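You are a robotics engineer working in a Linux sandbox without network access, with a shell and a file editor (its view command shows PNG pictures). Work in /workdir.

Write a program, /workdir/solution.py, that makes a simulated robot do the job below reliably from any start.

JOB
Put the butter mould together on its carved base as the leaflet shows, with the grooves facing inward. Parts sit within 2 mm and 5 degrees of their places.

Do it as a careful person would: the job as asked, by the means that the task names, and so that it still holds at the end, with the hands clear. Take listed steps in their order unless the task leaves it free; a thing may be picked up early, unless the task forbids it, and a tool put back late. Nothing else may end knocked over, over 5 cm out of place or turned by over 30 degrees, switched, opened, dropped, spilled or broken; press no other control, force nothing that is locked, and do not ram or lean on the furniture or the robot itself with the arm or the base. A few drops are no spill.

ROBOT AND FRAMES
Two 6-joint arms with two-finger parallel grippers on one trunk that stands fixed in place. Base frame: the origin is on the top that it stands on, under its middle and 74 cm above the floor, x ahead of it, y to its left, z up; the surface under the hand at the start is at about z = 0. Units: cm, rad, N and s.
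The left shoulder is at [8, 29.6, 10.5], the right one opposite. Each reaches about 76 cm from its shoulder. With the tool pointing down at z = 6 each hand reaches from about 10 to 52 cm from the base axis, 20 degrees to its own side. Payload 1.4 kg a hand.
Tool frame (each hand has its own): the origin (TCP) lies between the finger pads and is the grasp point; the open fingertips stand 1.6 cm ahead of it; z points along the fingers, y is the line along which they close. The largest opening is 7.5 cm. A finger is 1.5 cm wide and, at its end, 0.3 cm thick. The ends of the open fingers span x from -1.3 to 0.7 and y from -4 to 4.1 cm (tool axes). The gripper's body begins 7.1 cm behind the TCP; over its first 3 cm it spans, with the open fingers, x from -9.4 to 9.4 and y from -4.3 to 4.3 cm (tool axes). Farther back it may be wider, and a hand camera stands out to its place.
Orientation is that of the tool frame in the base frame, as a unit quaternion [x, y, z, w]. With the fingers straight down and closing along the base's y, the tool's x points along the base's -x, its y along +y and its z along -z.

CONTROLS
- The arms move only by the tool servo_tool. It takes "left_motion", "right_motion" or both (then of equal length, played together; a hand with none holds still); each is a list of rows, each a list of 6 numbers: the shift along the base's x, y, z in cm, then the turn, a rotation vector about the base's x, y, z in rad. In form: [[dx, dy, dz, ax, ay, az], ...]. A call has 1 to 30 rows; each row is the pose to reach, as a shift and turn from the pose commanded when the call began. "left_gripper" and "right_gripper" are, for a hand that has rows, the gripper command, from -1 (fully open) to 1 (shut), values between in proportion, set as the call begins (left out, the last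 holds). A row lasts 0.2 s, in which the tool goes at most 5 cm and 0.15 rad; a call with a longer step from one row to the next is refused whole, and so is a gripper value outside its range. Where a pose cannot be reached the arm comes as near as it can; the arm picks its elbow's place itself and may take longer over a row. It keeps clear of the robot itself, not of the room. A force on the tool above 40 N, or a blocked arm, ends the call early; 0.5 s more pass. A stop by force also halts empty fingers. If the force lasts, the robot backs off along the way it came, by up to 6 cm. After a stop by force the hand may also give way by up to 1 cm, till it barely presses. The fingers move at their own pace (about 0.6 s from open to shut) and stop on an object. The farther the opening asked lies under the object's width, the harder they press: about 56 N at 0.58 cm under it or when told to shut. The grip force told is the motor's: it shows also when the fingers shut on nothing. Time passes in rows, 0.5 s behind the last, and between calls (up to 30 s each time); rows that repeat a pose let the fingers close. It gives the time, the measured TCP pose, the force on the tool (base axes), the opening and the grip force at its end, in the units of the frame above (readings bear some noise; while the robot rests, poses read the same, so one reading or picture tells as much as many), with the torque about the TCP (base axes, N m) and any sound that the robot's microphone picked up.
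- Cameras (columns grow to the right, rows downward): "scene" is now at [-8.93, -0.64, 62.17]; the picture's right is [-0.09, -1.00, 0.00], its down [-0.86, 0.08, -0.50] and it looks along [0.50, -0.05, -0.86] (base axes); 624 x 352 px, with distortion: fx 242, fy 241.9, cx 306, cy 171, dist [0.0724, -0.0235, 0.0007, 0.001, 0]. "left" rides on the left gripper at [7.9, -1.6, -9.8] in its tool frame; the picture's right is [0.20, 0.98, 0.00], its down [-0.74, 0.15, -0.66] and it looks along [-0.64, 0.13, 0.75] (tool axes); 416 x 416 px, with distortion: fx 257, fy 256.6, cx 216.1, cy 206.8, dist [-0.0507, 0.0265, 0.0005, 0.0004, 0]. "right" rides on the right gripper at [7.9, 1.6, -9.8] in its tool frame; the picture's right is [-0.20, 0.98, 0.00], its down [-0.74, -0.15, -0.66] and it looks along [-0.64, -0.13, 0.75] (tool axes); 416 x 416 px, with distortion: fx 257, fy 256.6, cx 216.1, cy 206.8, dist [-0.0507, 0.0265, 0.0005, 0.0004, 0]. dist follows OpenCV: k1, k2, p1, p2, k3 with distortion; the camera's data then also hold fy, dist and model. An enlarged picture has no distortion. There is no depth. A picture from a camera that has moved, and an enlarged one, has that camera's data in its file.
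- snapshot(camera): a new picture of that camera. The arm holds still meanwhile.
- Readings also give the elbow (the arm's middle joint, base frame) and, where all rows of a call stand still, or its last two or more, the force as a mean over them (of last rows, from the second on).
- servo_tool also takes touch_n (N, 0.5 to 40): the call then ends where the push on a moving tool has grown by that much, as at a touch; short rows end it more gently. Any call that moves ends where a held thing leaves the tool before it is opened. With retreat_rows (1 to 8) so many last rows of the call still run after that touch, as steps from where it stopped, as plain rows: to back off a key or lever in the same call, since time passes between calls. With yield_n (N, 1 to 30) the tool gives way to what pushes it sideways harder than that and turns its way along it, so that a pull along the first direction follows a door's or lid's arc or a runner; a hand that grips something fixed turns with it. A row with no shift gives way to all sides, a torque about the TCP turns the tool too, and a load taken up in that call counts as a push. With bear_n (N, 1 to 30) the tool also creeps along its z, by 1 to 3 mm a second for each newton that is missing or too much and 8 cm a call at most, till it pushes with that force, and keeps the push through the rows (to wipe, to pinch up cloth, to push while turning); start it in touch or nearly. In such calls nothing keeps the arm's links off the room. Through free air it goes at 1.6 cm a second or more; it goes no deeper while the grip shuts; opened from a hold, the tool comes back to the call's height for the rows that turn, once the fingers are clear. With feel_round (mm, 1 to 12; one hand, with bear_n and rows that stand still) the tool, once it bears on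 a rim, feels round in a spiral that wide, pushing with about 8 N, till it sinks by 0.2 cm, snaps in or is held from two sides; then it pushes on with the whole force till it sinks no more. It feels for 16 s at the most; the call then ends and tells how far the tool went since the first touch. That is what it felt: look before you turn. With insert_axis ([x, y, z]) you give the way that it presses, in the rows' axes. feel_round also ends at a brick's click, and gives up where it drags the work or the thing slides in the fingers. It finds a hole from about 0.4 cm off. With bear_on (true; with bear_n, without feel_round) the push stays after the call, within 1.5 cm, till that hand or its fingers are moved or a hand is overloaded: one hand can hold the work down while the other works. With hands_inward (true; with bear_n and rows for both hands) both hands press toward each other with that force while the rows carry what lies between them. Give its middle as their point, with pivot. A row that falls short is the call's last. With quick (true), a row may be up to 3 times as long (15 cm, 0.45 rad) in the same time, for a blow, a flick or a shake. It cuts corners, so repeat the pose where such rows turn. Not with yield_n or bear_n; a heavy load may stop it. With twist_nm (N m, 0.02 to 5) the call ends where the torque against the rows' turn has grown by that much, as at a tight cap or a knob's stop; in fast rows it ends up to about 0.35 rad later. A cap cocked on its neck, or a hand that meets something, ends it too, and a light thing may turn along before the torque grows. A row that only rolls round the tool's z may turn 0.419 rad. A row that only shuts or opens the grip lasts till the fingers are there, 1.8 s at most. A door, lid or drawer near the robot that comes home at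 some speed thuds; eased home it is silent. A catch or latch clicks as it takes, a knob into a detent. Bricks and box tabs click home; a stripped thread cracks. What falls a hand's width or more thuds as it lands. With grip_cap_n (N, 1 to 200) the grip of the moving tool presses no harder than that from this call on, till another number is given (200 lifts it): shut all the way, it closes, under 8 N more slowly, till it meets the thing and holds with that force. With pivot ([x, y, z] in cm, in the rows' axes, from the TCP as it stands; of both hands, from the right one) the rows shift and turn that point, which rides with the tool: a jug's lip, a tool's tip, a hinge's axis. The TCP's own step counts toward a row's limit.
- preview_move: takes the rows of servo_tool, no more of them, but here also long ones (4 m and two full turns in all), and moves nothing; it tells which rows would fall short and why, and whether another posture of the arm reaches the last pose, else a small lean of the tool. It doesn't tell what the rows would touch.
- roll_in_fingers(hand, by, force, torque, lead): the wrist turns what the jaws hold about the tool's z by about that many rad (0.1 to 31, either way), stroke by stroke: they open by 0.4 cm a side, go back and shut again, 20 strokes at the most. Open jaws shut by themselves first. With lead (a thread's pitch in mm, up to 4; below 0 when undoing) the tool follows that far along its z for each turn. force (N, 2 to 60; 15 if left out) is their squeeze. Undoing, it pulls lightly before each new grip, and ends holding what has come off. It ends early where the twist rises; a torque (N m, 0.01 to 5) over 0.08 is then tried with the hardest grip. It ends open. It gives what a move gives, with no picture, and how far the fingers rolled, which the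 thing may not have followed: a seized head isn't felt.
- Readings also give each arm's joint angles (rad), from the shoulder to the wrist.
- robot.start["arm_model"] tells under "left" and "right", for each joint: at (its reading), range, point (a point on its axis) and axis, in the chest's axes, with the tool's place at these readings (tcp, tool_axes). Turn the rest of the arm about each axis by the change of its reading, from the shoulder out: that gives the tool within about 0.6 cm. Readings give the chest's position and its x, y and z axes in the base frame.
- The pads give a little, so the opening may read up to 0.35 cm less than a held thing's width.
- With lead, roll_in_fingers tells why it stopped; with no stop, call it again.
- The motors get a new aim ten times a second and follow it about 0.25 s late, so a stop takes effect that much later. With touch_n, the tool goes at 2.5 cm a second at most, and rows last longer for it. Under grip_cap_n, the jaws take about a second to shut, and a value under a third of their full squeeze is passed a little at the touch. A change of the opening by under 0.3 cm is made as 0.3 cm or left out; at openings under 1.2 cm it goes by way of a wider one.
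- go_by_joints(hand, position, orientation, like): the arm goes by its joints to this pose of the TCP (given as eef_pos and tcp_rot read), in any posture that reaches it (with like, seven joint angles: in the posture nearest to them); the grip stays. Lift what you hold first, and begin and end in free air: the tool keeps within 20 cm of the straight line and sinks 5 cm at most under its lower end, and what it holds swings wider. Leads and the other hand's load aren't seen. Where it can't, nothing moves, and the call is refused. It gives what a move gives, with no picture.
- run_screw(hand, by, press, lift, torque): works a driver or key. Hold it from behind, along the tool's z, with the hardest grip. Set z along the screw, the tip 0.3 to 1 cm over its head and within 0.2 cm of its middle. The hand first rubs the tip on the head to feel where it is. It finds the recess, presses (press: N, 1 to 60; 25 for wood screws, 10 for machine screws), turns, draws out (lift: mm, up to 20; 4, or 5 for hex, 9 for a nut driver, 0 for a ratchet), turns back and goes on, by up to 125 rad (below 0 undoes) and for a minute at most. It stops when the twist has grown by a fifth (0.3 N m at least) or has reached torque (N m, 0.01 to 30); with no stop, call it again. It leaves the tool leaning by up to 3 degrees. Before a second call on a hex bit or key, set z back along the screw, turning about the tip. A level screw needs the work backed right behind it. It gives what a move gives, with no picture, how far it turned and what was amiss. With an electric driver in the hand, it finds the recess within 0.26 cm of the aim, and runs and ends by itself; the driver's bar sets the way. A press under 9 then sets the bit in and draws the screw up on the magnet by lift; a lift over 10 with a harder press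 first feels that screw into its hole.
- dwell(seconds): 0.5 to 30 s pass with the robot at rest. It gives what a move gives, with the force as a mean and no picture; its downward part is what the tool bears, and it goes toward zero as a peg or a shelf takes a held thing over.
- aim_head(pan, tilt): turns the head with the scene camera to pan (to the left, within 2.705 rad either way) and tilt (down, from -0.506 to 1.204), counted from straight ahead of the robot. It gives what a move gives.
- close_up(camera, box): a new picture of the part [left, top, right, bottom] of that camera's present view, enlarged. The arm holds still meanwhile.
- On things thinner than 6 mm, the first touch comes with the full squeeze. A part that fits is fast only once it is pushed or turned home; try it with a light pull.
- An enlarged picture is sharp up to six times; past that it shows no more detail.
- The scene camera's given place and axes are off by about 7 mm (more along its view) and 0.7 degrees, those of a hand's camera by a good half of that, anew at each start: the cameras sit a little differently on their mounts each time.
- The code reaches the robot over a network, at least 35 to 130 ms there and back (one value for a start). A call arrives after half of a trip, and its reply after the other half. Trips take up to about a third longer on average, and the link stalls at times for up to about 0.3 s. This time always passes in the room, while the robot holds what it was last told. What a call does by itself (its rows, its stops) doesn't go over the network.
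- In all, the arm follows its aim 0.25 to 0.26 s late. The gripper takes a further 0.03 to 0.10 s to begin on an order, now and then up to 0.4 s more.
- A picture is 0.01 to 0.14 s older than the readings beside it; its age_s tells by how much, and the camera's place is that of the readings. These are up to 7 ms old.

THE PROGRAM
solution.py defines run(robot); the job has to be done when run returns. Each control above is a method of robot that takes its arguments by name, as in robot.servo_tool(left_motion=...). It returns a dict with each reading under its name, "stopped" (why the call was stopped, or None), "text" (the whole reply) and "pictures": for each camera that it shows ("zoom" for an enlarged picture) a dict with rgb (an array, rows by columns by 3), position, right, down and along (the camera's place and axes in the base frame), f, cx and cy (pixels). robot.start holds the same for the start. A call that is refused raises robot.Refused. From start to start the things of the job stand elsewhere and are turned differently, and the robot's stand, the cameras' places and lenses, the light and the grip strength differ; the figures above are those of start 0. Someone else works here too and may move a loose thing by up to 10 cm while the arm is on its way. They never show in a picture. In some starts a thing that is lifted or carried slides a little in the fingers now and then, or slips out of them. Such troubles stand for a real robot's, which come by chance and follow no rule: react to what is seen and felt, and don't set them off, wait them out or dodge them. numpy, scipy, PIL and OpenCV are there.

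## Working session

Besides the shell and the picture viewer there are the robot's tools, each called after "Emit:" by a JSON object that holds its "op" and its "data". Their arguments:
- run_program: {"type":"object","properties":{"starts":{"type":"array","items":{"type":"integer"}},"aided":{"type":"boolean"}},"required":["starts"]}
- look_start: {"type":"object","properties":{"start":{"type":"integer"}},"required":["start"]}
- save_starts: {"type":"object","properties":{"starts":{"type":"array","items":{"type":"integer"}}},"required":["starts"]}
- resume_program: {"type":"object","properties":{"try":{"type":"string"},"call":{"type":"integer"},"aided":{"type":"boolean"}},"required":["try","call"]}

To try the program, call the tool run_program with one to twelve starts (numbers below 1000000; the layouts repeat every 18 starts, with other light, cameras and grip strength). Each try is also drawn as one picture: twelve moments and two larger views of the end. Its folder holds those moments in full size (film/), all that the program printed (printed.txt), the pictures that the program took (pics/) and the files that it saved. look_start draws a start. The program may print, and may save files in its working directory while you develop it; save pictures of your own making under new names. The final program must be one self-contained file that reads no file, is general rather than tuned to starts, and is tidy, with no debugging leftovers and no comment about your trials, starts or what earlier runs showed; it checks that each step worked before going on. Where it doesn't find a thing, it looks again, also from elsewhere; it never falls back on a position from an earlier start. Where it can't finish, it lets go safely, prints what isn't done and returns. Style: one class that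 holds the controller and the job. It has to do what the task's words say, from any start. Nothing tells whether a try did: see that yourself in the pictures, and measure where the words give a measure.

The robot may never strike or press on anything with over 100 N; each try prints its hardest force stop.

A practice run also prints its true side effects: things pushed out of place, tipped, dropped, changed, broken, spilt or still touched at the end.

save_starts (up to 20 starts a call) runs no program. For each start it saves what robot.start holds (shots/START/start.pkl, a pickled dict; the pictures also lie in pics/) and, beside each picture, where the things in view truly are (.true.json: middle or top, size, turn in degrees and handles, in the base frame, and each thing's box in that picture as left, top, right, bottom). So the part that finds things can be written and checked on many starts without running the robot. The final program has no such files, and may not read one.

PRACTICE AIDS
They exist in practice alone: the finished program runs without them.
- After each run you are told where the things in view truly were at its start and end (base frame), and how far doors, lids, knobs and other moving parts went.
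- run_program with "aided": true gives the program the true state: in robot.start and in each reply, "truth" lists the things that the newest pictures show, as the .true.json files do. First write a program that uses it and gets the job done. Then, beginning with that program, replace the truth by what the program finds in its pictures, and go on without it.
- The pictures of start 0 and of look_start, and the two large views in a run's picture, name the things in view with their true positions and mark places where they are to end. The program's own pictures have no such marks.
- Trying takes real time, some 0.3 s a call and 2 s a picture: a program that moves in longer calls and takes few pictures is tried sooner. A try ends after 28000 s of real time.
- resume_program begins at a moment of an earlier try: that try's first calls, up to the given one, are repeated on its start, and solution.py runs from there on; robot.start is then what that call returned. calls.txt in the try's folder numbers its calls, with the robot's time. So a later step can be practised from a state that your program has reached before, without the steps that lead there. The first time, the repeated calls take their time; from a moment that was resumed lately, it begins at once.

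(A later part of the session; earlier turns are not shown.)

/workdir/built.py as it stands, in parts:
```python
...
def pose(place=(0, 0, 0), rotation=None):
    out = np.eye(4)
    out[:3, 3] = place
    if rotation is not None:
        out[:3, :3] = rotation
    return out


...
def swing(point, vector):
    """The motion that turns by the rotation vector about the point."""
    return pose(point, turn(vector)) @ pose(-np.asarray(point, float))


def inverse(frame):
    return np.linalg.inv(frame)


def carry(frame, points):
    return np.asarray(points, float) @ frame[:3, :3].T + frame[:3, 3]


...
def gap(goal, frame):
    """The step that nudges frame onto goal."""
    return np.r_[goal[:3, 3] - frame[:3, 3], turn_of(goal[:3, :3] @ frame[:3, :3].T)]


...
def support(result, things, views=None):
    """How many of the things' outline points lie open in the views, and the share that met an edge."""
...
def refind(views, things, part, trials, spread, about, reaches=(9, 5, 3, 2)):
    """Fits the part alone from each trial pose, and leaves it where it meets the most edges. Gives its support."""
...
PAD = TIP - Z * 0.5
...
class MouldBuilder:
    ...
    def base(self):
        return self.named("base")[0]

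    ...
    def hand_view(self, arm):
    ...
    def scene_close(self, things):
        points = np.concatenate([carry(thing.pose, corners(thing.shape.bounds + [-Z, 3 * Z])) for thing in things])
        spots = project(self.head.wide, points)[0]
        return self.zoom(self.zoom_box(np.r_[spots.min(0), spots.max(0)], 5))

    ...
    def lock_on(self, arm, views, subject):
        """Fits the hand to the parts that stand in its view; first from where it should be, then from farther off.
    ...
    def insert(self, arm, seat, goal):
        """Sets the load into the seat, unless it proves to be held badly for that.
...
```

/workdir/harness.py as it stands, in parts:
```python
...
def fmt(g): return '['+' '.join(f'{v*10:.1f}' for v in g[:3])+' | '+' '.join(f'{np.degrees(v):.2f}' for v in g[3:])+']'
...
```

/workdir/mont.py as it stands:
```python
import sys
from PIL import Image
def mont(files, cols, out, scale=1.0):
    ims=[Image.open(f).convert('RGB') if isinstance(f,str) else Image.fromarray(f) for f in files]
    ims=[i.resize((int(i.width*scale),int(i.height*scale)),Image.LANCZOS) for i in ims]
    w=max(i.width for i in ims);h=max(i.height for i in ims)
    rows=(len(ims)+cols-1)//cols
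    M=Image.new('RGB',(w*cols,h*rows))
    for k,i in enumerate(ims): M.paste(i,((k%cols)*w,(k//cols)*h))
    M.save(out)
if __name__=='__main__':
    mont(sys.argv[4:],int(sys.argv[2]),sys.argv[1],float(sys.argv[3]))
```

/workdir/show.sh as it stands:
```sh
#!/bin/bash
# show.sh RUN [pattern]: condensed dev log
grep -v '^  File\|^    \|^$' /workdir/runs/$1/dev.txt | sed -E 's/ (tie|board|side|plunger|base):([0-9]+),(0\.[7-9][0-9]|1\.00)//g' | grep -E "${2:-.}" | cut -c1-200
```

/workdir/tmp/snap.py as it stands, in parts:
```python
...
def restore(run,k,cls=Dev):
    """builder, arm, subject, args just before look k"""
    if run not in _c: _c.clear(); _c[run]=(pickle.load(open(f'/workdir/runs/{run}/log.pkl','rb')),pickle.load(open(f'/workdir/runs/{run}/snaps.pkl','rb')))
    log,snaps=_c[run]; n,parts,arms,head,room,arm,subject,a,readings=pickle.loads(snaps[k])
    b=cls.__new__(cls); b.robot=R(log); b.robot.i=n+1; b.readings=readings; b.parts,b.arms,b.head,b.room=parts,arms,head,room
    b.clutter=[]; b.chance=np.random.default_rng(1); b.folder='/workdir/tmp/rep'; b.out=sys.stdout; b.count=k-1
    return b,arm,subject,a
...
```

```bash
cd /workdir && ./show.sh 034_start275 | awk '$1>=60 && $1<=215'
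```

```text
60 92s at grip [-0.5 0.0 -0.6 | -0.09 -0.05 0.10] F [-0.5, -0.3, 0.5] w 3.36
62 95s plan side at [ 13.09 -17.76] n=1 right cost 0.8 slant 22 twist 0 pad [0. 0. 5.] -> seat [ 0.  -3.7  1.4]
69 105s   look19 r sw=0.15 hand[0.8 2.3 -1.0 | -0.01 0.39 0.08] st=1.2 load[-0.4 -0.5 -1.0 | 0.32 0.30 0.02]
73 112s   look20 r sw=0.00 hand[-0.8 -0.8 -0.4 | -0.07 0.05 0.01] st=0.5 load[0.7 0.1 1.5 | -0.31 0.72 0.05]
76 116s   look21 r sw=0.00 hand[0.2 -0.5 -0.2 | -0.02 0.01 -0.03] st=0.4 load[-0.1 0.0 -0.1 | -0.08 0.16 -0.01]
76 116s hover seen [0.7 1.5 -0.0 | 0.12 -0.34 -0.23] F [-0.1, 0.4, -1.3] w 1.36
77 122s entered [1.2 -0.6 2.7 | -0.47 -0.23 0.37] F [-0.8, -0.7, 2.2] w 1.36
80 123s   look22 r sw=0.00 hand[-0.0 -0.1 0.3 | 0.08 0.03 -0.05] st=0.6 side:147,0.66 load[-0.2 -0.0 0.0 | -0.01 -0.06 -0.05]
80 123s down seen [0.7 -0.2 4.1 | -0.53 -0.29 0.29] F [-1.8, -0.5, 0.7] w 1.36
83 127s   look23 r sw=0.00 hand[0.2 -0.1 0.0 | 0.00 0.00 0.02] st=0.3 side:140,0.65 load[0.1 0.1 -0.1 | -0.22 0.33 -0.03]
83 127s down seen [0.6 -0.4 4.2 | -0.71 -0.25 0.33] F [-1.6, -1.7, 0.6] w 1.36
87 133s   look24 r sw=0.00 hand[-0.2 0.2 -0.4 | -0.05 0.05 0.02] st=0.4 side:136,0.60 load[0.1 0.0 -0.0 | 0.04 0.06 0.02]
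87 133s hover seen [0.3 -0.5 -1.3 | 0.13 -0.14 0.14] F [1.4, -0.3, -0.3] w 1.36
88 139s entered [0.7 -0.6 2.9 | -0.59 -0.05 0.19] F [-2.7, -1.3, -1.1] w 1.36
91 140s   look25 r sw=0.00 hand[-0.1 -0.1 0.2 | 0.02 0.02 -0.00] st=0.3 side:143,0.66 load[-0.2 0.0 -0.1 | -0.14 -0.02 -0.00]
91 140s down seen [0.7 -0.4 4.4 | -0.71 -0.10 0.23] F [-0.8, 0.3, 0.6] w 1.36
94 144s   look26 r sw=0.00 hand[-0.2 0.4 -0.1 | -0.02 0.02 0.01] st=0.4 side:149,0.67 load[-0.0 -0.3 0.2 | 0.45 0.11 0.01]
94 144s down seen [0.6 -0.2 4.4 | -0.32 0.01 -0.01] F [2.9, 1.6, 2.2] w 1.36
98 150s   look27 r sw=0.00 hand[0.1 0.2 -0.0 | -0.02 -0.02 0.07] st=0.4 side:139,0.68 load[0.4 0.1 0.3 | -0.11 0.56 0.09]
98 150s hover seen [1.3 0.2 0.5 | -0.15 -0.57 -0.05] F [-0.3, -0.3, -0.4] w 1.36
99 156s entered [1.7 -1.1 3.5 | -0.44 0.07 0.32] F [-3.7, -2.8, -1.3] w 1.36
102 157s   look28 r sw=0.00 hand[-0.1 -0.1 0.3 | 0.01 -0.00 0.01] st=0.3 side:142,0.63 load[-0.3 0.2 -0.3 | -0.27 -0.49 -0.09]
102 157s down seen [0.3 -0.4 5.2 | -0.69 0.53 0.32] F [1.7, 1.5, 3.6] w 1.36
105 161s   look29 r sw=0.00 hand[0.2 -0.3 0.2 | -0.04 -0.02 -0.04] st=0.4 side:145,0.65 load[-0.1 -0.2 -0.1 | 0.26 0.26 0.02]
105 161s down seen [0.5 -0.1 4.3 | -0.43 -0.17 0.17] F [-0.1, -0.7, 2.0] w 1.36
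109 167s   look30 r sw=0.00 hand[-0.1 0.2 -0.2 | -0.05 0.01 0.03] st=0.3 side:134,0.65 load[0.2 0.1 -0.1 | -0.12 0.42 -0.02]
109 167s hover seen [1.8 -0.0 -1.1 | -0.01 -0.67 0.24] F [-1.3, -1.7, -1.9] w 1.36
110 172s entered [-2.9 -0.7 5.4 | -0.47 0.79 0.01] F [-1.6, -1.0, 0.0] w 1.36
111 176s wiggled [-2.4 -0.1 5.1 | -0.23 0.84 0.07] F [0.4, 0.3, 0.9] w 1.36
115 182s   look31 r sw=0.00 hand[-0.3 0.3 -0.3 | -0.01 0.07 0.01] st=0.4 side:135,0.60 load[-0.0 -0.0 0.2 | -0.07 0.19 0.01]
115 182s hover seen [-0.4 -0.2 -1.1 | -0.01 -0.19 -0.05] F [1.2, 0.1, -0.4] w 1.36
116 187s entered [1.2 -1.4 3.8 | -0.46 0.06 0.28] F [-4.5, -4.2, -1.1] w 1.36
119 188s   look32 r sw=0.00 hand[0.0 0.0 0.2 | 0.04 -0.02 0.01] st=0.2 side:142,0.66 load[-0.0 -0.1 -0.0 | 0.23 -0.47 0.03]
119 188s down seen [0.5 0.2 5.2 | -0.35 0.50 0.11] F [1.1, 1.2, 3.1] w 1.36
122 193s   look33 r sw=0.00 hand[0.2 -0.5 -0.1 | 0.00 0.03 -0.08] st=0.5 side:142,0.66 load[-0.1 -0.1 0.1 | 0.10 0.00 -0.03]
122 193s down seen [0.3 -0.2 4.4 | -0.51 0.05 -0.06] F [-1.2, -1.7, 1.1] w 1.36
123 194s TROUBLE the side does not go in
131 201s survey: base(42.3,-13.7,1.1) board(57.8,-37.2,2.7) board(51.2,-32.2,2.7) plunger(39.0,21.0,4.2) tie(68.7,-30.3,1.3) side(41.0,-17.2,4.5)S side(21.0,-42.6,27.0)T16 tie(28.7,-22.4,1.3)
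131 201s plan side at [ 21.71 -43.09] n=1 right cost 0.9 slant 25 twist -0 pad [ 0.02 -0.06  5.05] -> seat [ 0.  -3.7  1.4]
137 210s   look34 r sw=0.00 hand[1.1 0.1 0.0 | 0.04 -0.27 -0.05] st=0.8 side:156,0.56 load[0.5 -0.1 2.9 | -0.21 2.13 -0.15]
141 216s   look35 r sw=0.00 hand[-0.8 0.4 -0.3 | -0.06 0.12 0.15] st=0.4 side:145,0.58 load[0.8 0.2 0.5 | -0.03 0.18 0.21]
144 221s   look36 r sw=0.00 hand[0.3 -0.3 0.0 | 0.05 0.07 -0.11] st=0.6 side:129,0.57 load[0.5 0.0 0.0 | -0.13 -0.29 -0.06]
144 221s hover seen [0.6 0.1 -1.2 | -0.10 -0.14 -0.24] F [-1.4, -0.1, -1.0] w 1.33
145 226s entered [0.5 -1.3 8.2 | -0.59 0.45 0.21] F [-3.3, -3.1, 0.0] w 1.33
146 230s wiggled [-0.3 -0.8 8.1 | -0.60 0.56 0.21] F [1.1, 0.8, 2.6] w 1.33
150 235s   look37 r sw=0.00 hand[0.1 -0.3 0.0 | 0.02 0.07 -0.04] st=0.5 side:130,0.60 load[-0.1 0.1 0.4 | -0.08 0.46 -0.08]
150 235s hover seen [0.5 -1.0 0.0 | -0.37 -0.49 0.32] F [0.1, -1.4, -1.3] w 1.33
151 241s entered [-0.6 -1.3 7.0 | -0.63 0.41 0.09] F [-2.4, -2.4, 0.6] w 1.33
152 245s wiggled [-1.1 -1.3 7.3 | -0.67 0.63 0.09] F [3.0, 3.1, 2.6] w 1.33
156 250s   look38 r sw=0.00 hand[-0.1 0.1 0.1 | 0.00 0.05 0.07] st=0.4 side:131,0.59 load[-0.0 0.1 0.4 | -0.08 0.63 -0.07]
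156 250s hover seen [1.0 0.9 -2.0 | 0.40 -0.76 -0.16] F [1.2, -0.1, 0.4] w 1.33
157 255s entered [0.0 -1.0 7.4 | -0.74 0.16 0.70] F [2.3, 0.5, 3.3] w 1.33
158 259s wiggled [-1.0 0.2 7.1 | -0.15 0.40 0.39] F [2.2, 1.1, 2.6] w 1.33
162 264s   look39 r sw=0.00 hand[-0.2 0.2 -0.1 | 0.03 0.03 -0.03] st=0.4 side:131,0.55 load[-0.7 0.1 1.5 | -0.04 -0.15 0.18]
162 264s hover seen [-2.3 -0.4 -1.2 | -0.17 0.24 -0.35] F [-1.3, 0.1, -0.7] w 1.33
163 270s entered [0.4 -2.1 5.4 | -0.91 0.07 0.34] F [-1.2, -0.8, -0.3] w 1.33
164 274s wiggled [-0.7 -1.5 5.3 | -0.47 0.27 0.33] F [-1.8, -1.1, 0.2] w 1.33
168 279s   look40 r sw=0.00 hand[0.3 -0.6 -0.0 | -0.03 0.01 -0.05] st=0.5 side:135,0.62 load[-0.1 0.0 0.7 | -0.02 -0.28 0.16]
168 279s hover seen [-1.0 1.2 1.7 | -0.05 0.40 0.26] F [-0.1, 0.1, -0.2] w 1.33
169 284s entered [-1.6 -1.1 8.6 | -0.84 0.48 0.47] F [-3.8, -3.9, 0.7] w 1.33
170 288s wiggled [-1.4 -1.9 8.4 | -0.68 0.75 0.05] F [5.5, 3.5, 4.5] w 1.33
171 289s TROUBLE the side does not go in
179 296s survey: base(42.2,-13.7,1.1) board(57.8,-37.2,2.7) board(51.2,-32.2,2.7) plunger(38.9,21.1,4.2) tie(68.7,-30.3,1.3) side(41.0,-17.1,4.6)S side(21.2,-42.9,26.7)T13 tie(28.7,-22.3,1.3)
179 296s plan side at [ 21.79 -43.27] n=1 right cost 9.1 slant 27 twist 0 pad [ 0.24 -0.02  5.66] -> rest [23.5 -6.5 -0. ]
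182 301s   look41 r sw=0.13 hand[0.9 -0.6 1.1 | 0.12 -0.19 -0.11] st=0.5 load[3.0 -0.4 -0.5 | 0.46 0.81 -0.28]
184 304s   look42 r sw=0.00 hand[-1.1 -0.4 -0.7 | -0.31 -0.08 0.19] st=0.8 load[0.3 -0.0 0.6 | 0.15 0.55 -0.03]
187 308s put down [1.7 2.4 -0.0 | 0.22 -0.25 -0.11] F [-0.9, -1.6, 10.0] w 1.33
190 311s   look43 r sw=0.00 hand[-0.6 0.3 -0.3 | 0.04 -0.08 0.13] st=0.7
190 311s   look44 r sw=0.00 hand[-1.3 -1.3 -0.2 | 0.08 -0.10 0.29] st=1.4 side:115,0.58
190 311s   look45 r sw=0.00 hand[0.1 2.3 0.4 | -0.03 0.10 -0.09] st=1.5 side:121,0.68
190 311s plan side at [23.22 -6.62] n=1 right cost 0.9 slant 22 twist 0 pad [0. 0. 5.] -> seat [ 0.  -3.7  1.4]
195 316s   look46 r sw=0.00 hand[0.4 -0.1 0.9 | 0.06 -0.14 -0.26] st=0.8
195 316s   look47 r sw=0.00 hand[-1.2 -1.3 1.0 | 0.14 -0.26 -0.33] st=1.8 side:38,0.33 tie:48,0.29
195 316s   look48 r sw=0.00 hand[0.4 -0.1 0.9 | 0.05 -0.15 -0.25] st=0.8
195 316s plan side at [23.15 -6.6 ] n=1 right cost 0.9 slant 22 twist 0 pad [0. 0. 5.] -> seat [ 0.  -3.7  1.4]
198 320s   look49 r sw=0.00 hand[-0.8 -0.1 -0.8 | -0.01 0.10 0.07] st=0.7
198 320s   look50 r sw=0.00 hand[-1.7 -1.8 -0.4 | -0.02 0.07 0.18] st=1.5 side:113,0.65
198 320s   look51 r sw=0.00 hand[-0.1 1.7 -0.9 | -0.05 0.12 -0.07] st=1.3
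201 327s at grip [0.6 -0.5 0.3 | 0.01 0.02 -0.17] F [0.5, 0.0, -0.2] w 3.45
203 329s plan side at [22.81 -7.  ] n=1 right cost 0.8 slant 22 twist -0 pad [0. 0. 5.] -> seat [ 0.  -3.7  1.4]
209 337s   look52 r sw=0.15 hand[0.9 2.0 -0.4 | 0.12 0.07 0.05] st=0.8 load[0.5 -0.2 -0.6 | -0.29 0.41 0.02]
213 344s   look53 r sw=0.00 hand[0.4 -1.1 -0.5 | -0.04 0.10 -0.12] st=0.6 load[-0.3 -0.1 0.0 | -0.27 -0.32 0.14]
```

```bash
cd /workdir && cat tmp/m.py; python3 tmp/m.py 034_start275 19 22 34
```

```text
import cv2,numpy as np,sys
run=sys.argv[1]; ims=[cv2.imread(f'/workdir/runs/{run}/look{int(k):03d}.jpg') for k in sys.argv[2:]]
rows=[];cur=[]
for i in ims:
    if cur and sum(c.shape[1] for c in cur)+i.shape[1]>1750: rows.append(np.hstack(cur)); cur=[]
    cur.append(i)
rows.append(np.hstack(cur)); w=max(r.shape[1] for r in rows)
cv2.imwrite('/workdir/tmp/a.png',np.vstack([np.pad(r,((0,0),(0,w-r.shape[1]),(0,0))) for r in rows]))
```

View /workdir/tmp/a.png

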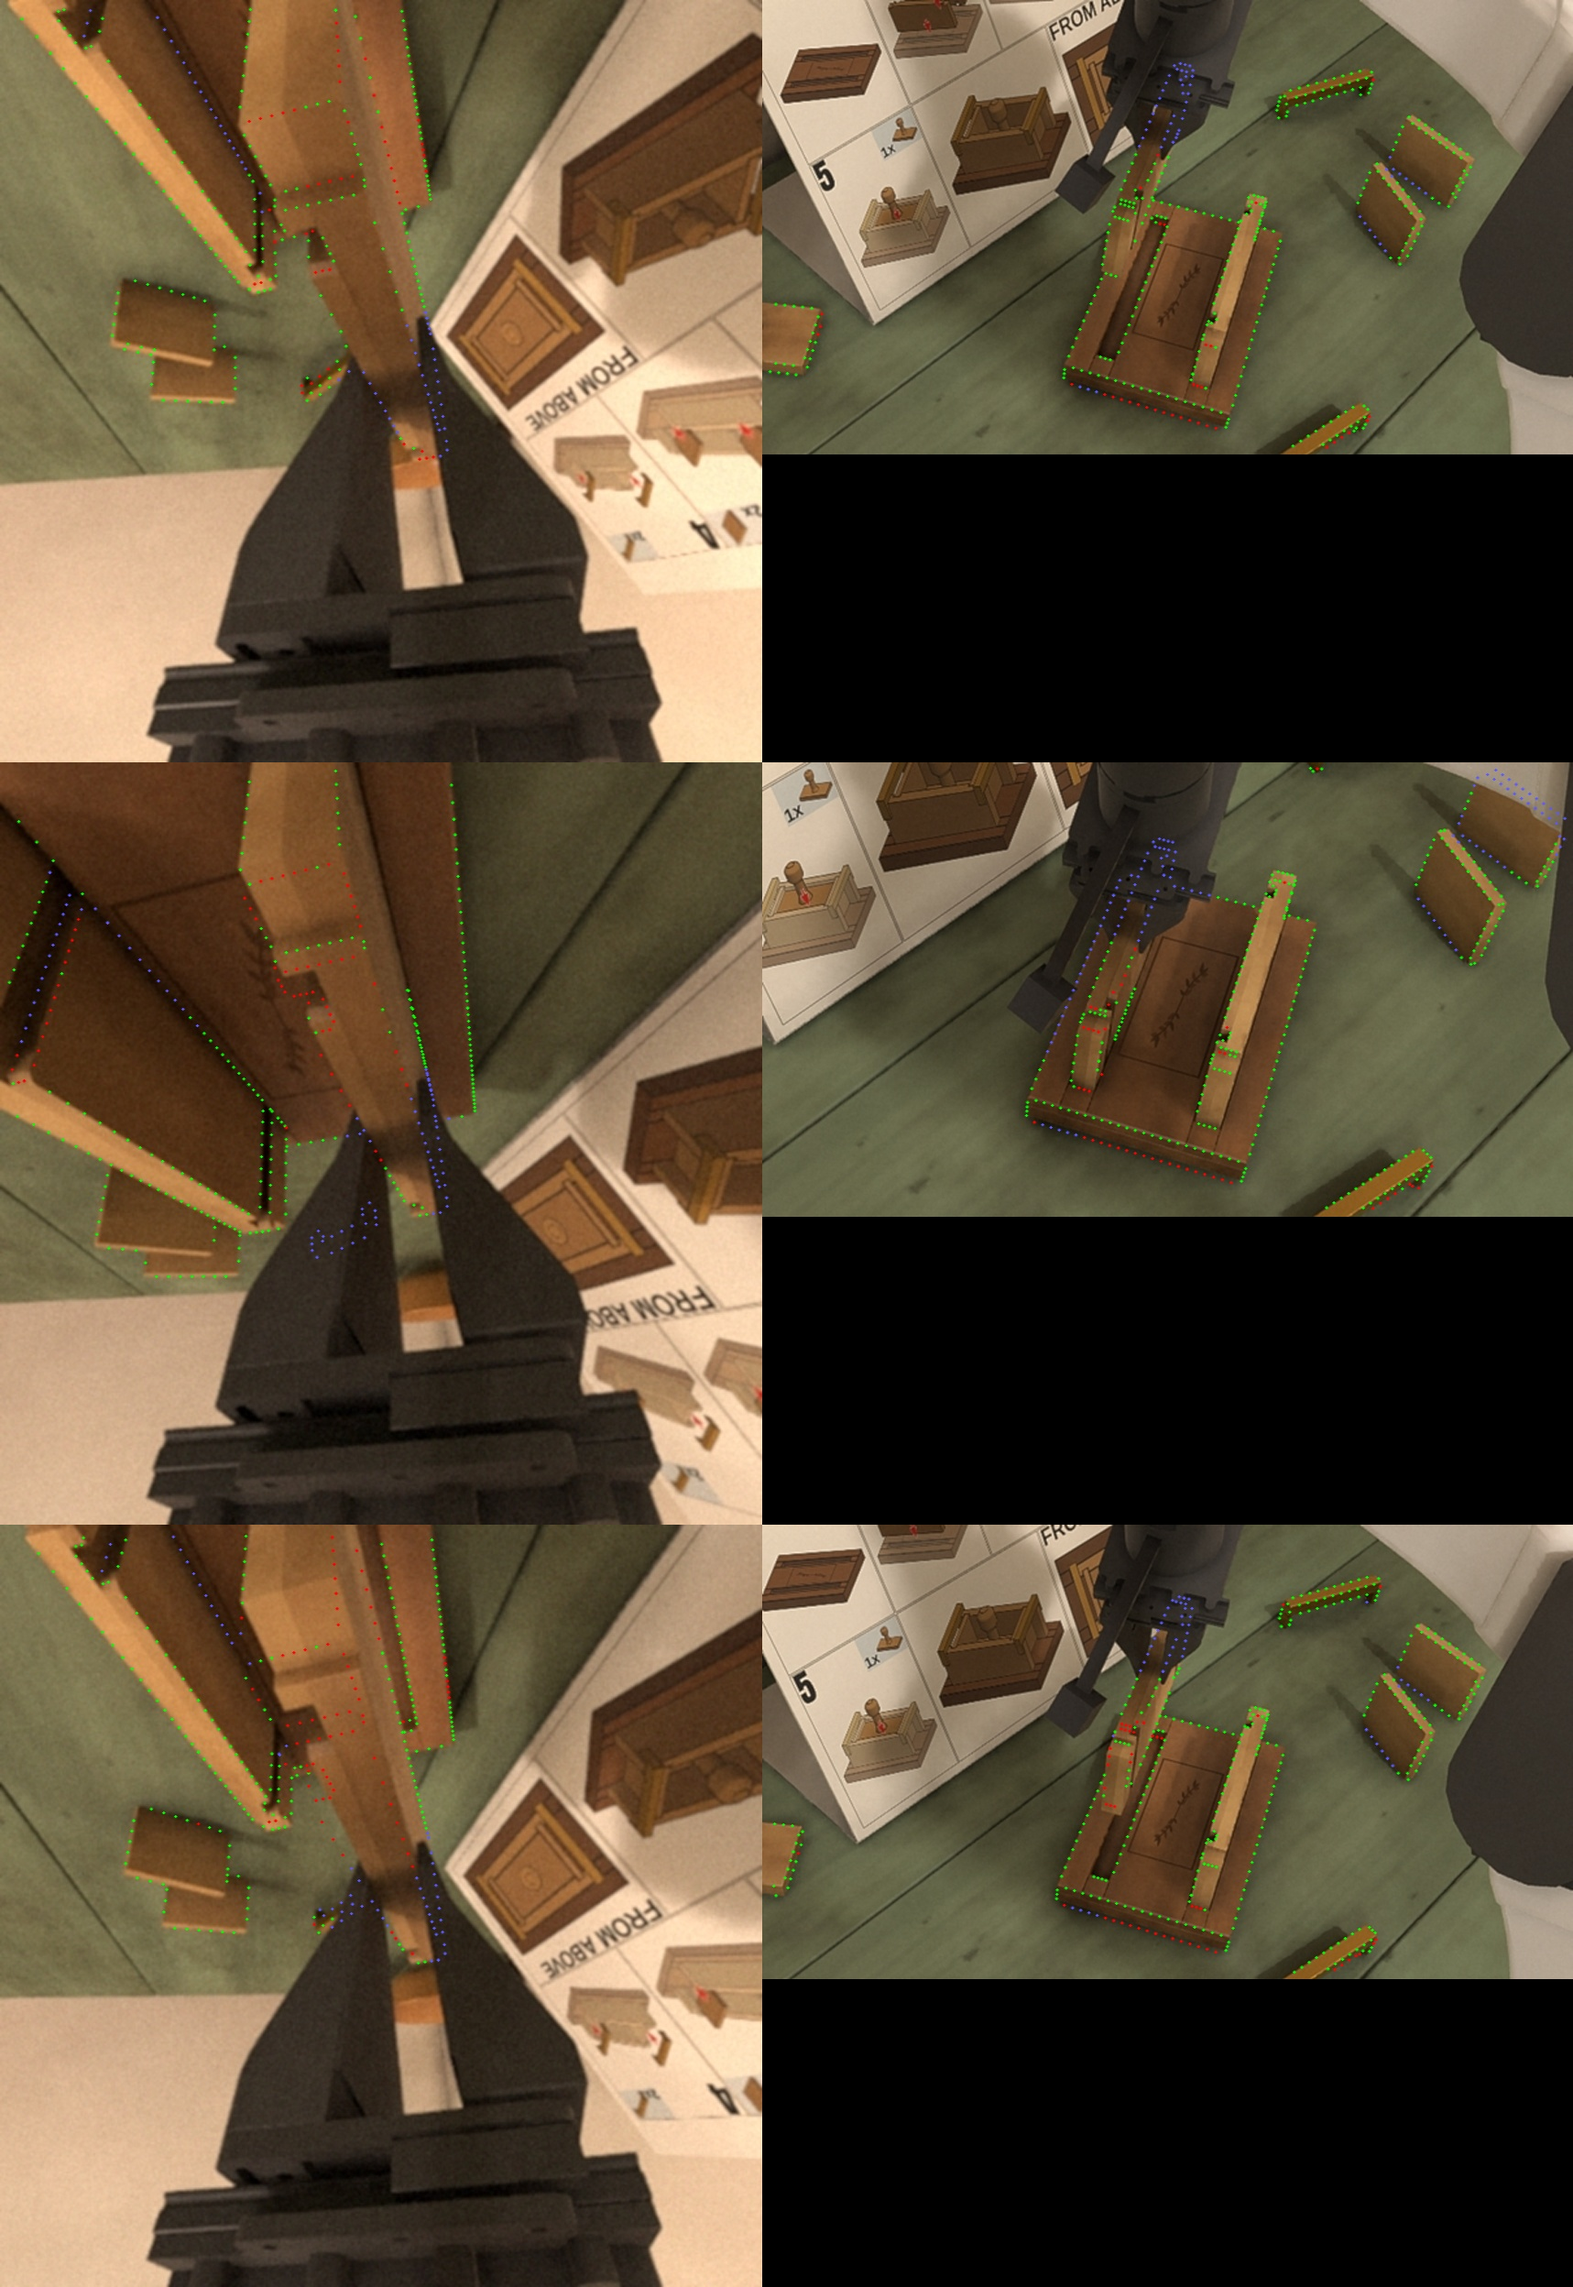

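```bash
cd /workdir && cat tmp/snap.py; cat src/f_parts.py; sed -n '/^def fit(/,$p' src/c_vision.py
```

```text
import sys; sys.path.insert(0,'/workdir')
from dev import *
load_src()
from harness import *
class R(Replay): replay=True
_c={}
def restore(run,k,cls=Dev):
    """builder, arm, subject, args just before look k"""
    if run not in _c: _c.clear(); _c[run]=(pickle.load(open(f'/workdir/runs/{run}/log.pkl','rb')),pickle.load(open(f'/workdir/runs/{run}/snaps.pkl','rb')))
    log,snaps=_c[run]; n,parts,arms,head,room,arm,subject,a,readings=pickle.loads(snaps[k])
    b=cls.__new__(cls); b.robot=R(log); b.robot.i=n+1; b.readings=readings; b.parts,b.arms,b.head,b.room=parts,arms,head,room
    b.clutter=[]; b.chance=np.random.default_rng(1); b.folder='/workdir/tmp/rep'; b.out=sys.stdout; b.count=k-1
    return b,arm,subject,a
def keys(run): return list(pickle.load(open(f'/workdir/runs/{run}/snaps.pkl','rb')))


# ---------------------------------------------------------------- finding parts

RESTS = {"base": [(0, 0, 0)],
         "side": [(0, 0, 0), (90, 0, 0), (-90, 0, 0)],
         "board": [(0, 0, 0), (0, 90, 0), (90, 0, 0)],
         "tie": [(0, 0, 0), (0, 90, 0), (0, 180, 0), (90, 0, 0)],
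         "plunger": [(0, 0, 0), (101, 0, 0), (0, 118, 0)]}
HALF_TURN = flat_pose(0, 0, 0, np.pi)
TIE_BAR = Z * 2.075
GROOVE = np.array([[(5.8, y, 6.2), (4.9, y, 6.2), (5.8, -0.3, 6.2)] for y in (0.36, 0.52)]
                  + [[(x, 0.7, z) for x in (5.8, 4.9, 6.6)] for z in np.arange(1.5, 6)])


def vertices(kind):
    return np.concatenate(SHAPES[kind].hulls)


def middle_of(part):
    return carry(part.pose, part.shape.bounds.mean(0))


def on_table(kind, rotation, place):
    """The pose in which the part stands on the table, so turned, with its middle over the place."""
    middle = rotation @ SHAPES[kind].bounds.mean(0)
    return pose((place[0] - middle[0], place[1] - middle[1], -(vertices(kind) @ rotation[2]).min()), rotation)


def new_part(kind, frame):
    """rest is the pose expected on the table, or on the base if the part stands there; in_hand is that in the tool."""
    return Record(kind=kind, shape=SHAPES[kind], pose=frame, rest=frame, on_base=False, seat=None, in_hand=None,
                  tries=0, proofs=0)


def loaded_base(riders):
    """The shape of the base with these parts in their seats."""
    boxes = [np.sort(carry(part.seat, box), 0) for part in riders for box in part.shape.boxes[:part.shape.sharp]]
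    return shape(np.array(list(SHAPES["base"].boxes) + boxes).transpose(0, 2, 1)) if riders else SHAPES["base"]


def levelled(frame, rest):
    """The rotation of the rest pose, turned about the vertical to match the frame."""
    return turn(Z * gap(frame, rest)[5]) @ rest[:3, :3]


def table_link(part, shift, angle, rise=0.02):
    return link(part, None, part.rest, (shift, shift, rise, 0.004, 0.004, angle), part.shape.bounds.mean(0))


def wood_left(view, known):
    """Where the picture shows wood or brass that the known things don't account for."""
    covered = cv2.dilate(silhouette(view, known), np.ones((5, 5))) > 0
    return cv2.morphologyEx(((view.wood > 0.5) & ~covered).astype(np.uint8), cv2.MORPH_OPEN, np.ones((2, 2)))


def mismatch(view, part, known):
    """The area round the part, in square cm, over which its silhouette and the picture's wood or brass differ."""
    own, scale = silhouette(view, [part]), view.focal[0] / project(view, middle_of(part))[1]
    others = cv2.dilate(silhouette(view, [other for other in known if other is not part]), np.ones((7, 7)))
    near = (cv2.dilate(own, np.ones((int(4 * scale) | 1,) * 2)) > 0) & (others == 0) & ~view.grey
    extra = view.wood * (cv2.dilate(own, np.ones((3, 3))) == 0)
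    lacking = (1 - view.wood) * cv2.erode(own, np.ones((3, 3)))
    return (extra + lacking)[near].sum() / scale ** 2


def groove_shades(view, side, known):
    """How much darker than the wood beside them a side's grooves are seen: as it is posed, and if turned round."""
    shades, origin, others = [], eye(view)[:3, 3], [other for other in known if other is not side]
    for frame in (side.pose, side.pose @ HALF_TURN):
        probes = carry(frame, np.r_[GROOVE, GROOVE * (-1, 1, 1)])
        lines, (pixels, depth) = probes - origin, project(view, probes)
        free = cast(origin, lines.reshape(-1, 3), others + [Record(pose=frame, shape=side.shape)], 0.01)[0] > 0.995
        light, _, wood, grey = cv2.split(cv2.remap(view.layers, pixels.astype(np.float32), None, cv2.INTER_LINEAR))
        shown = (free.reshape(-1, 3) & in_frame(view, pixels, 2) & (depth > 2)).all(1)
        shown &= ((wood > 0.5) & (grey < 0.1) & (np.linalg.norm(pixels - pixels[:, :1], axis=2) > 3))[:, 1:].all(1)
        contrast = np.log((light[:, 1:].min(1) + 0.002) / (light[:, 0] + 0.002))
        shades.append((np.clip(contrast[shown], 0, 0.8) - 0.2).sum())
    return np.array(shades)


def patches(view, mask, least_area):
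    """The patches of the mask that cover at least that many square cm; scale is in pixels per cm."""
    joined = cv2.morphologyEx(mask.astype(np.uint8), cv2.MORPH_CLOSE, np.ones((5, 5)))
    count, labels, stats, middles = cv2.connectedComponentsWithStats(joined)
    out = []
    for label in range(1, count):
        left, top, width, height, area = stats[label]
        place = ground_point(view, middles[label], 2)
        scale = view.focal[0] / max(project(view, place)[1], 1)
        if area > least_area * scale ** 2:
            out.append(Record(place=place, box=np.array([left, top, left + width, top + height]), scale=scale,
                              mask=labels == label))
    return out


def guesses(view, patch, kind, solid, rest, known):
    """The two poses in which a part of this kind, resting that way, covers the patch best."""
    scale = min(1.0, 5 / patch.scale)
    size = tuple(np.round(view.size * scale).astype(int))
    bare = np.where((silhouette(view, known) > 0) | view.grey, 0, 1 - view.wood)
    layers = cv2.resize(np.dstack([patch.mask, bare]).astype(np.float32), size, interpolation=cv2.INTER_AREA)
    left, top, right, bottom = (patch.box * scale).astype(int) + (0, 0, 80, 80)
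    layers = np.pad(layers, ((40, 40), (40, 40), (0, 0)))[top:bottom, left:right]
    found = []
    for yaw in np.arange(0, 180 if solid is SHAPES[kind] and rest == (0, 0, 0) else 360, 7.5):
        part = Record(shape=solid, pose=on_table(kind, turn(Z * yaw * DEG) @ turn(np.array(rest) * DEG), patch.place))
        mask = silhouette(view, [part], scale)
        x, y, width, height = cv2.boundingRect(mask)
        if not width or width + 4 > layers.shape[1] or height + 4 > layers.shape[0]:
            continue
        mask = np.pad(mask[y:y + height, x:x + width], 2)
        ring = cv2.dilate(mask, np.ones((5, 5))) - mask
        pattern = np.dstack([mask / mask.sum(), 0.5 * ring / ring.sum() - mask / mask.sum()]).astype(np.float32)
        _, score, _, corner = cv2.minMaxLoc(cv2.matchTemplate(layers, pattern, cv2.TM_CCORR))
        shift = (np.add(corner, (left - 38, top - 38)) - (x, y)) / scale
        middle = middle_of(part)
        place = ground_point(view, project(view, middle)[0] + shift, middle[2])
        found.append((score, yaw, on_table(kind, part.pose[:3, :3], place)))
    found = sorted((entry for entry in found if entry[0] > 0.5), key=lambda entry: -entry[0])
    others = [entry for entry in found if 20 < (entry[1] - found[0][1]) % 180 < 160 and entry[0] > 0.85 * found[0][0]]
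    return [entry[2] for entry in found[:1] + others[:1]]


def spot(view, patch, sought, known):
    """The part whose edges and outline match the patch best, or None. sought gives the shape of each kind."""
    best, most = None, 3.0
    unexplained = ~view.grey & (silhouette(view, known) == 0)
    for kind, rest in [(kind, rest) for kind in sought for rest in RESTS[kind]]:
        flips = (0, np.pi) if kind == "side" or sought[kind] is not SHAPES[kind] else (0,)
        for frame, angle in itertools.product(guesses(view, patch, kind, sought[kind], rest, known), flips):
            middle = carry(frame, sought[kind].bounds.mean(0))
            part = new_part(kind, swing(middle, Z * angle) @ frame)
            part.shape = sought[kind]
            result = fit([view], known + [part], [table_link(part, 1, 0.2, 0.6)], (8, 5, 3, 2), 4)
            seen, part.share = support(result, [part])
            inside = (cv2.erode(silhouette(view, [part]), np.ones((3, 3))) > 0) & unexplained
            if not inside.any() or part.share < 0.5:
                continue
            brass = np.median((view.yellow - view.red)[inside]) > 0
            covered = (5 * view.wood[inside] - 4).sum() / patch.scale ** 2
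            merit = seen * (part.share - 0.5) * 4 / patch.scale + covered / 2
            merit *= (1.0 if rest == (0, 0, 0) else 0.85) * (1.0 if brass == (kind == "tie") else 0.5)
            if merit > most:
                place = ground_point(view, project(view, middle_of(part))[0], middle[2])
                part.pose = part.rest = on_table(kind, levelled(part.pose, part.rest), place)
                best, most = part, merit
    return best
def fit(views, things, links, reaches, spacing=7):
    """Moves the links' children (things and camera carriers) till the things' edges meet the pictures'."""
    slots = {id(bond.child): slice(6 * k, 6 * k + 6) for k, bond in enumerate(links)}
    for reach in reaches:
        only = links[0].child if len(links) == 1 else None
        found = [outline(view, things, spacing, only) for view in views if things]
        found = [find_edges(marks, reach) for marks in found if len(marks.pixels)]
        for slack in (0.7 * reach, 0.5 * reach, 0.35 * reach, 0.35 * reach):
            matrix, vector = link_terms(links, slots)
            for marks in found:
                more, pull = edge_terms(marks, things, slots, max(slack, 0.8))
                matrix, vector = matrix + more, vector + pull
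            step = np.linalg.solve(matrix, vector)
            for bond in links:
                bond.child.pose = nudge(bond.child.pose, step[slots[id(bond.child)]])
    return Record(found=found, things=things, links=links, covariance=np.linalg.inv(matrix))


def support(result, things, views=None):
    """How many of the things' outline points lie open in the views, and the share that met an edge."""
    chosen = np.array([any(other is thing for thing in things) for other in result.things])
    seen, weight, met = 0, 1e-9, 0.0
    for marks in result.found:
        if views is None or any(marks.view is view for view in views):
            weights = (chosen[marks.owners] & marks.open) / (0.5 + marks.bias ** 2)
            seen, weight, met = seen + np.count_nonzero(weights), weight + weights.sum(), met + weights @ marks.met
    return seen, met / weight


def doubted(result, thing, least_share, views=None):
    seen, share = support(result, [thing], views)
    return seen > 12 and share < least_share


def refind(views, things, part, trials, spread, about, reaches=(9, 5, 3, 2)):
    """Fits the part alone from each trial pose, and leaves it where it meets the most edges. Gives its support."""
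    outcomes = []
    for trial in trials:
        part.pose = trial
        bond = link(part, None, trial, spread, about, trial[:3, :3])
        outcomes.append((*support(fit(views, things, [bond], reaches, 5), [part]), part.pose))
    seen, share, part.pose = max(outcomes, key=lambda outcome: min(outcome[0], 30) * (outcome[1] - 0.6))
    return seen, share
```

```bash
cd /workdir && cat dev.py | head -40; python3 - <<'E'
import re,glob,collections,numpy as np
# distribution of the held part's share, by kind
S=collections.defaultdict(list)
for d in sorted(glob.glob('/workdir/runs/0[23]*_start*')):
    try: L=open(d+'/dev.txt').read().splitlines()
    except: continue
    if int(d.split('/')[-1][:3])<24: continue
    kind=None
    for l in L:
        m=re.search(r' plan (\w+)',l)
        if m: kind=m.group(1)
        if 'load[' in l and kind:
            v=[(int(a),float(b)) for a,b in re.findall(kind+r':(\d+),([\d.]+)',l)]
            if v: S[kind].append(min(b for a,b in v if a>=max(x[0] for x in v)*0.3))
for k,v in S.items(): print(k,len(v),np.percentile(v,[1,2,5,10,25,50,75]).round(2))
E
```

```text
import sys,pickle,json,time,glob,os
sys.path.insert(0,'/workdir')
from mont import mont
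def load_src(names=None):
    import build,importlib
    open('/workdir/built.py','w').write(build.source())
    import built
    return vars(built)
def draw(G,view,things,scale=2,marks=None):
    import cv2,numpy as np
    im=cv2.resize(view.rgb,None,fx=scale,fy=scale,interpolation=cv2.INTER_CUBIC)
    if marks is None:
        if not things: return im
        m=G['outline'](view,things,4)
        for p in m.pixels: cv2.circle(im,tuple(np.round(((p+.5)*scale-.5)*8).astype(int)),4,(0,255,255),-1,cv2.LINE_AA,3)
    else:
        for p,o,me in zip(marks.pixels,marks.open,marks.met):
            c=(90,90,255) if not o else (0,255,0) if me else (255,0,0)
            cv2.circle(im,tuple(np.round(((p+.5)*scale-.5)*8).astype(int)),8,c,-1,cv2.LINE_AA,3)
    return im
class Replay:
    def __init__(s,log): s.log=log; s.i=1; s.start=log[0][2]; s.Refused=KeyError
    def __getattr__(s,n):
        def f(**kw):
            e=s.log[s.i]; assert e[0]==n,(s.i,e[0],n); s.i+=1; return e[2]
        return f
def truth_of(layout,G):
    import numpy as np
    return [G['new_part'](o['name'].split()[-1],G['flat_pose'](*o['centre'][:2],0,np.radians(o['yaw']))) for o in layout if o['name'].split()[-1] in G['SHAPES']]
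def compare(G,parts,truth):
    import numpy as np
    out=[]
    for p in parts:
        t=min((t for t in truth if t.kind==p.kind),key=lambda t:np.linalg.norm(t.pose[:3,3]-p.pose[:3,3]))
        g=min((G['gap'](p.pose,t.pose@G['flat_pose'](0,0,0,a)) for a in((0,) if p.kind=='side' else(0,np.pi))),key=lambda g:np.linalg.norm(g[3:]))
        out.append(np.r_[g[:3],np.degrees(g[3:])])
    return np.array(out)
side 342 [0.55 0.57 0.63 0.76 0.84 0.89 0.92]
board 527 [0.67 0.76 0.81 0.84 0.9  0.94 0.97]
tie 383 [0.45 0.5  0.59 0.68 0.82 0.89 0.92]
plunger 141 [0.73 0.74 0.76 0.83 0.89 0.92 0.95]
```

```bash
cd /workdir && mkdir -p tmp/rep && cat > tmp/t_load.py <<'E'
import sys; sys.path.insert(0,'/workdir/tmp')
from snap import *
run=sys.argv[1]
for k in map(int,sys.argv[2:]):
    b,arm,subject,a=restore(run,k)
    b.note=lambda *a:None
    views=[b.hand_view(arm)]
    if subject.on_base or arm.load and subject is b.base(): views.append(b.scene_close([b.base(),arm.load]))
    result=b.lock_on(arm,views,subject); part=arm.load; hand=views[0].carrier
    print('look',k,support(result,[part]),[support(result,[part],[v]) for v in views])
    cur=part.pose; pads=carry(inverse(part.in_hand),PAD); out=[]
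    t=time.time()
    for x,z,an in itertools.product((0,-.4,.4,-.8,.8),(0,-.4,.4,.8),(0,-.12,.12,-.25,.25)):
        tr=hand.pose@pose((x,0,z))@swing(PAD,Y*an)@part.in_hand
        s=refind(views,b.parts,part,[tr],(0.4,0.4,0.4,0.1,0.1,0.1),pads)
        g=gap(inverse(hand.pose)@part.pose@pose(pads),part.in_hand@pose(pads))
        out.append((s[1],s[0],(x,z,an),fmt(g)))
    out.sort(reverse=True)
    for o in out[:4]: print('  ',round(o[0],2),*o[1:])
    print('   good',[o[2] for o in out if o[0]>out[0][0]-.05], round(time.time()-t,1))
E
python3 tmp/t_load.py 034_start275 19 20 21 22 24 34 36
```

```text
look 19 (np.int64(153), np.float64(0.7898980045716566)) [(np.int64(106), np.float64(0.6664491026315276)), (np.int64(47), np.float64(0.9555535376872838))]
   0.81 195 (-0.4, 0.4, 0) [-0.4 -0.5 -1.1 | 0.40 0.35 0.05]
   0.8 196 (0, 0, 0) [-0.3 -0.5 -1.2 | 0.43 0.37 0.03]
   0.8 195 (0.4, 0.4, 0.12) [-0.3 -0.5 -1.1 | 0.44 0.41 0.02]
   0.8 195 (0.4, 0.8, 0.12) [-0.3 -0.5 -1.1 | 0.42 0.41 0.03]
   good [(-0.4, 0.4, 0), (0, 0, 0), (0.4, 0.4, 0.12), (0.4, 0.8, 0.12), (0, 0.4, 0), (0.4, 0, 0.12), (-0.4, 0.8, 0), (0.8, 0, 0.12), (-0.4, 0, 0)] 3.6
look 20 (np.int64(177), np.float64(0.7199910885175403)) [(np.int64(114), np.float64(0.6427140751211857)), (np.int64(63), np.float64(0.8085608010556455))]
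   0.86 222 (0.4, 0.8, 0) [1.7 0.2 2.2 | -0.30 -0.56 0.06]
   0.85 223 (-0.4, 0.8, -0.12) [1.5 0.2 2.3 | -0.39 -0.55 0.13]
   0.85 223 (0, 0.8, 0) [1.5 0.2 2.3 | -0.38 -0.53 0.13]
   0.85 223 (0.8, 0.4, 0.12) [1.6 0.2 2.3 | -0.34 -0.52 0.10]
   good [(0.4, 0.8, 0), (-0.4, 0.8, -0.12), (0, 0.8, 0), (0.8, 0.4, 0.12), (0.4, -0.4, 0), (0, -0.4, -0.12), (0, 0, -0.12), (0.4, 0, 0), (0.4, 0.4, 0), (0.8, 0.8, 0.12), (0, 0.4, 0), (-0.4, 0.4, -0.12), (-0.4, 0, -0.12), (-0.4, -0.4, -0.12), (0.8, 0, 0.12), (0, 0.4, -0.12), (0, 0, 0)] 3.8
look 21 (np.int64(174), np.float64(0.7062136898094374)) [(np.int64(114), np.float64(0.6238201660399612)), (np.int64(60), np.float64(0.8023569108878708))]
   0.85 219 (0, 0.8, 0) [0.9 0.1 0.8 | -0.10 -1.23 0.07]
   0.85 220 (0.8, 0, 0.12) [1.0 0.1 0.6 | 0.03 -1.22 -0.04]
   0.85 220 (0, 0, -0.12) [1.0 0.1 0.6 | -0.00 -1.26 -0.02]
   0.84 219 (-0.4, -0.4, -0.12) [0.9 0.1 0.6 | -0.06 -1.25 0.04]
   good [(0, 0.8, 0), (0.8, 0, 0.12), (0, 0, -0.12), (-0.4, -0.4, -0.12), (0, 0.4, 0), (-0.4, 0.4, -0.12), (0.4, 0.4, 0), (0.4, -0.4, 0), (0, -0.4, -0.12), (0.4, 0, 0), (-0.4, 0, -0.12), (0.8, 0.4, 0.12), (0.8, 0.8, 0.12), (0.4, 0.8, 0), (0, 0.4, -0.12)] 3.6
look 22 (np.int64(148), np.float64(0.6664109768559995)) [(np.int64(99), np.float64(0.5933304680625253)), (np.int64(49), np.float64(0.7564906598461967))]
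   0.82 196 (0, 0.8, 0) [0.9 -0.0 1.0 | -0.16 -1.45 0.05]
   0.82 199 (-0.4, -0.4, -0.12) [1.1 -0.1 0.8 | 0.39 -1.39 -0.12]
   0.82 196 (0, 0.4, 0) [0.9 0.0 1.0 | -0.14 -1.45 0.03]
   0.82 195 (-0.4, 0.4, -0.12) [0.9 0.0 1.0 | -0.08 -1.48 -0.01]
   good [(0, 0.8, 0), (-0.4, -0.4, -0.12), (0, 0.4, 0), (-0.4, 0.4, -0.12), (0, 0, -0.12), (-0.4, -0.4, -0.25), (0.4, 0, 0), (0.4, 0.4, 0), (0.4, -0.4, 0), (0, -0.4, -0.12), (-0.4, 0, -0.12)] 3.8
look 24 (np.int64(136), np.float64(0.595244248482393)) [(np.int64(88), np.float64(0.44777520258486697)), (np.int64(48), np.float64(0.7482743984279019))]
   0.84 222 (-0.4, 0.4, -0.12) [1.2 0.3 0.8 | -0.82 -1.35 0.30]
   0.82 216 (0, 0.4, -0.12) [2.1 0.2 0.5 | -0.48 -1.49 0.18]
   0.81 220 (0, 0, -0.12) [0.6 0.7 -0.6 | -0.53 -2.51 -0.21]
   0.79 167 (-0.4, -0.4, -0.12) [1.3 -0.0 0.5 | 0.53 -1.25 -0.01]
   good [(-0.4, 0.4, -0.12), (0, 0.4, -0.12), (0, 0, -0.12), (-0.4, -0.4, -0.12)] 3.9
look 34 (np.int64(155), np.float64(0.5631341730876919)) [(np.int64(102), np.float64(0.4698678746369637)), (np.int64(53), np.float64(0.6770064807159825))]
   0.9 216 (0.4, 0, -0.12) [4.3 0.5 5.8 | 0.26 -1.94 -0.16]
   0.89 215 (0, 0.4, -0.12) [4.2 0.5 5.9 | 0.22 -2.05 -0.16]
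   0.89 215 (0.4, -0.4, -0.12) [4.2 0.6 5.6 | 0.28 -2.14 -0.20]
   0.89 214 (0.8, 0, 0) [4.3 0.5 5.8 | 0.25 -1.93 -0.16]
   good [(0.4, 0, -0.12), (0, 0.4, -0.12), (0.4, -0.4, -0.12), (0.8, 0, 0), (0.4, 0.8, 0), (0.8, 0.4, 0), (0, 0.8, -0.12), (-0.4, 0.8, -0.25), (0, 0, -0.12), (0.8, 0.8, 0), (0.4, 0.4, -0.12), (0, -0.4, -0.25), (-0.4, -0.4, -0.25), (0, 0, -0.25), (-0.4, 0, -0.25), (0.4, 0.8, -0.12), (-0.4, 0.4, -0.25)] 3.9
look 36 (np.int64(129), np.float64(0.5668650627894112)) [(np.int64(85), np.float64(0.3720142573193345)), (np.int64(44), np.float64(0.7805276990789909))]
   0.86 197 (-0.4, -0.4, -0.25) [3.3 0.7 2.4 | -1.14 -3.68 0.17]
   0.86 195 (0, 0, -0.12) [3.4 0.7 2.3 | -1.16 -3.66 0.21]
   0.86 197 (0, 0.8, -0.12) [3.3 0.7 2.4 | -1.16 -3.69 0.19]
   0.86 197 (0.4, 0.8, 0) [3.4 0.7 2.4 | -1.17 -3.68 0.21]
   good [(-0.4, -0.4, -0.25), (0, 0, -0.12), (0, 0.8, -0.12), (0.4, 0.8, 0), (0.4, 0, -0.12), (0.8, 0.4, 0), (0, 0.4, -0.12), (0.8, 0, 0), (0.4, -0.4, -0.12), (0.4, 0.4, 0), (0.4, 0.8, -0.12), (0.4, 0.4, -0.12)] 4.0
```

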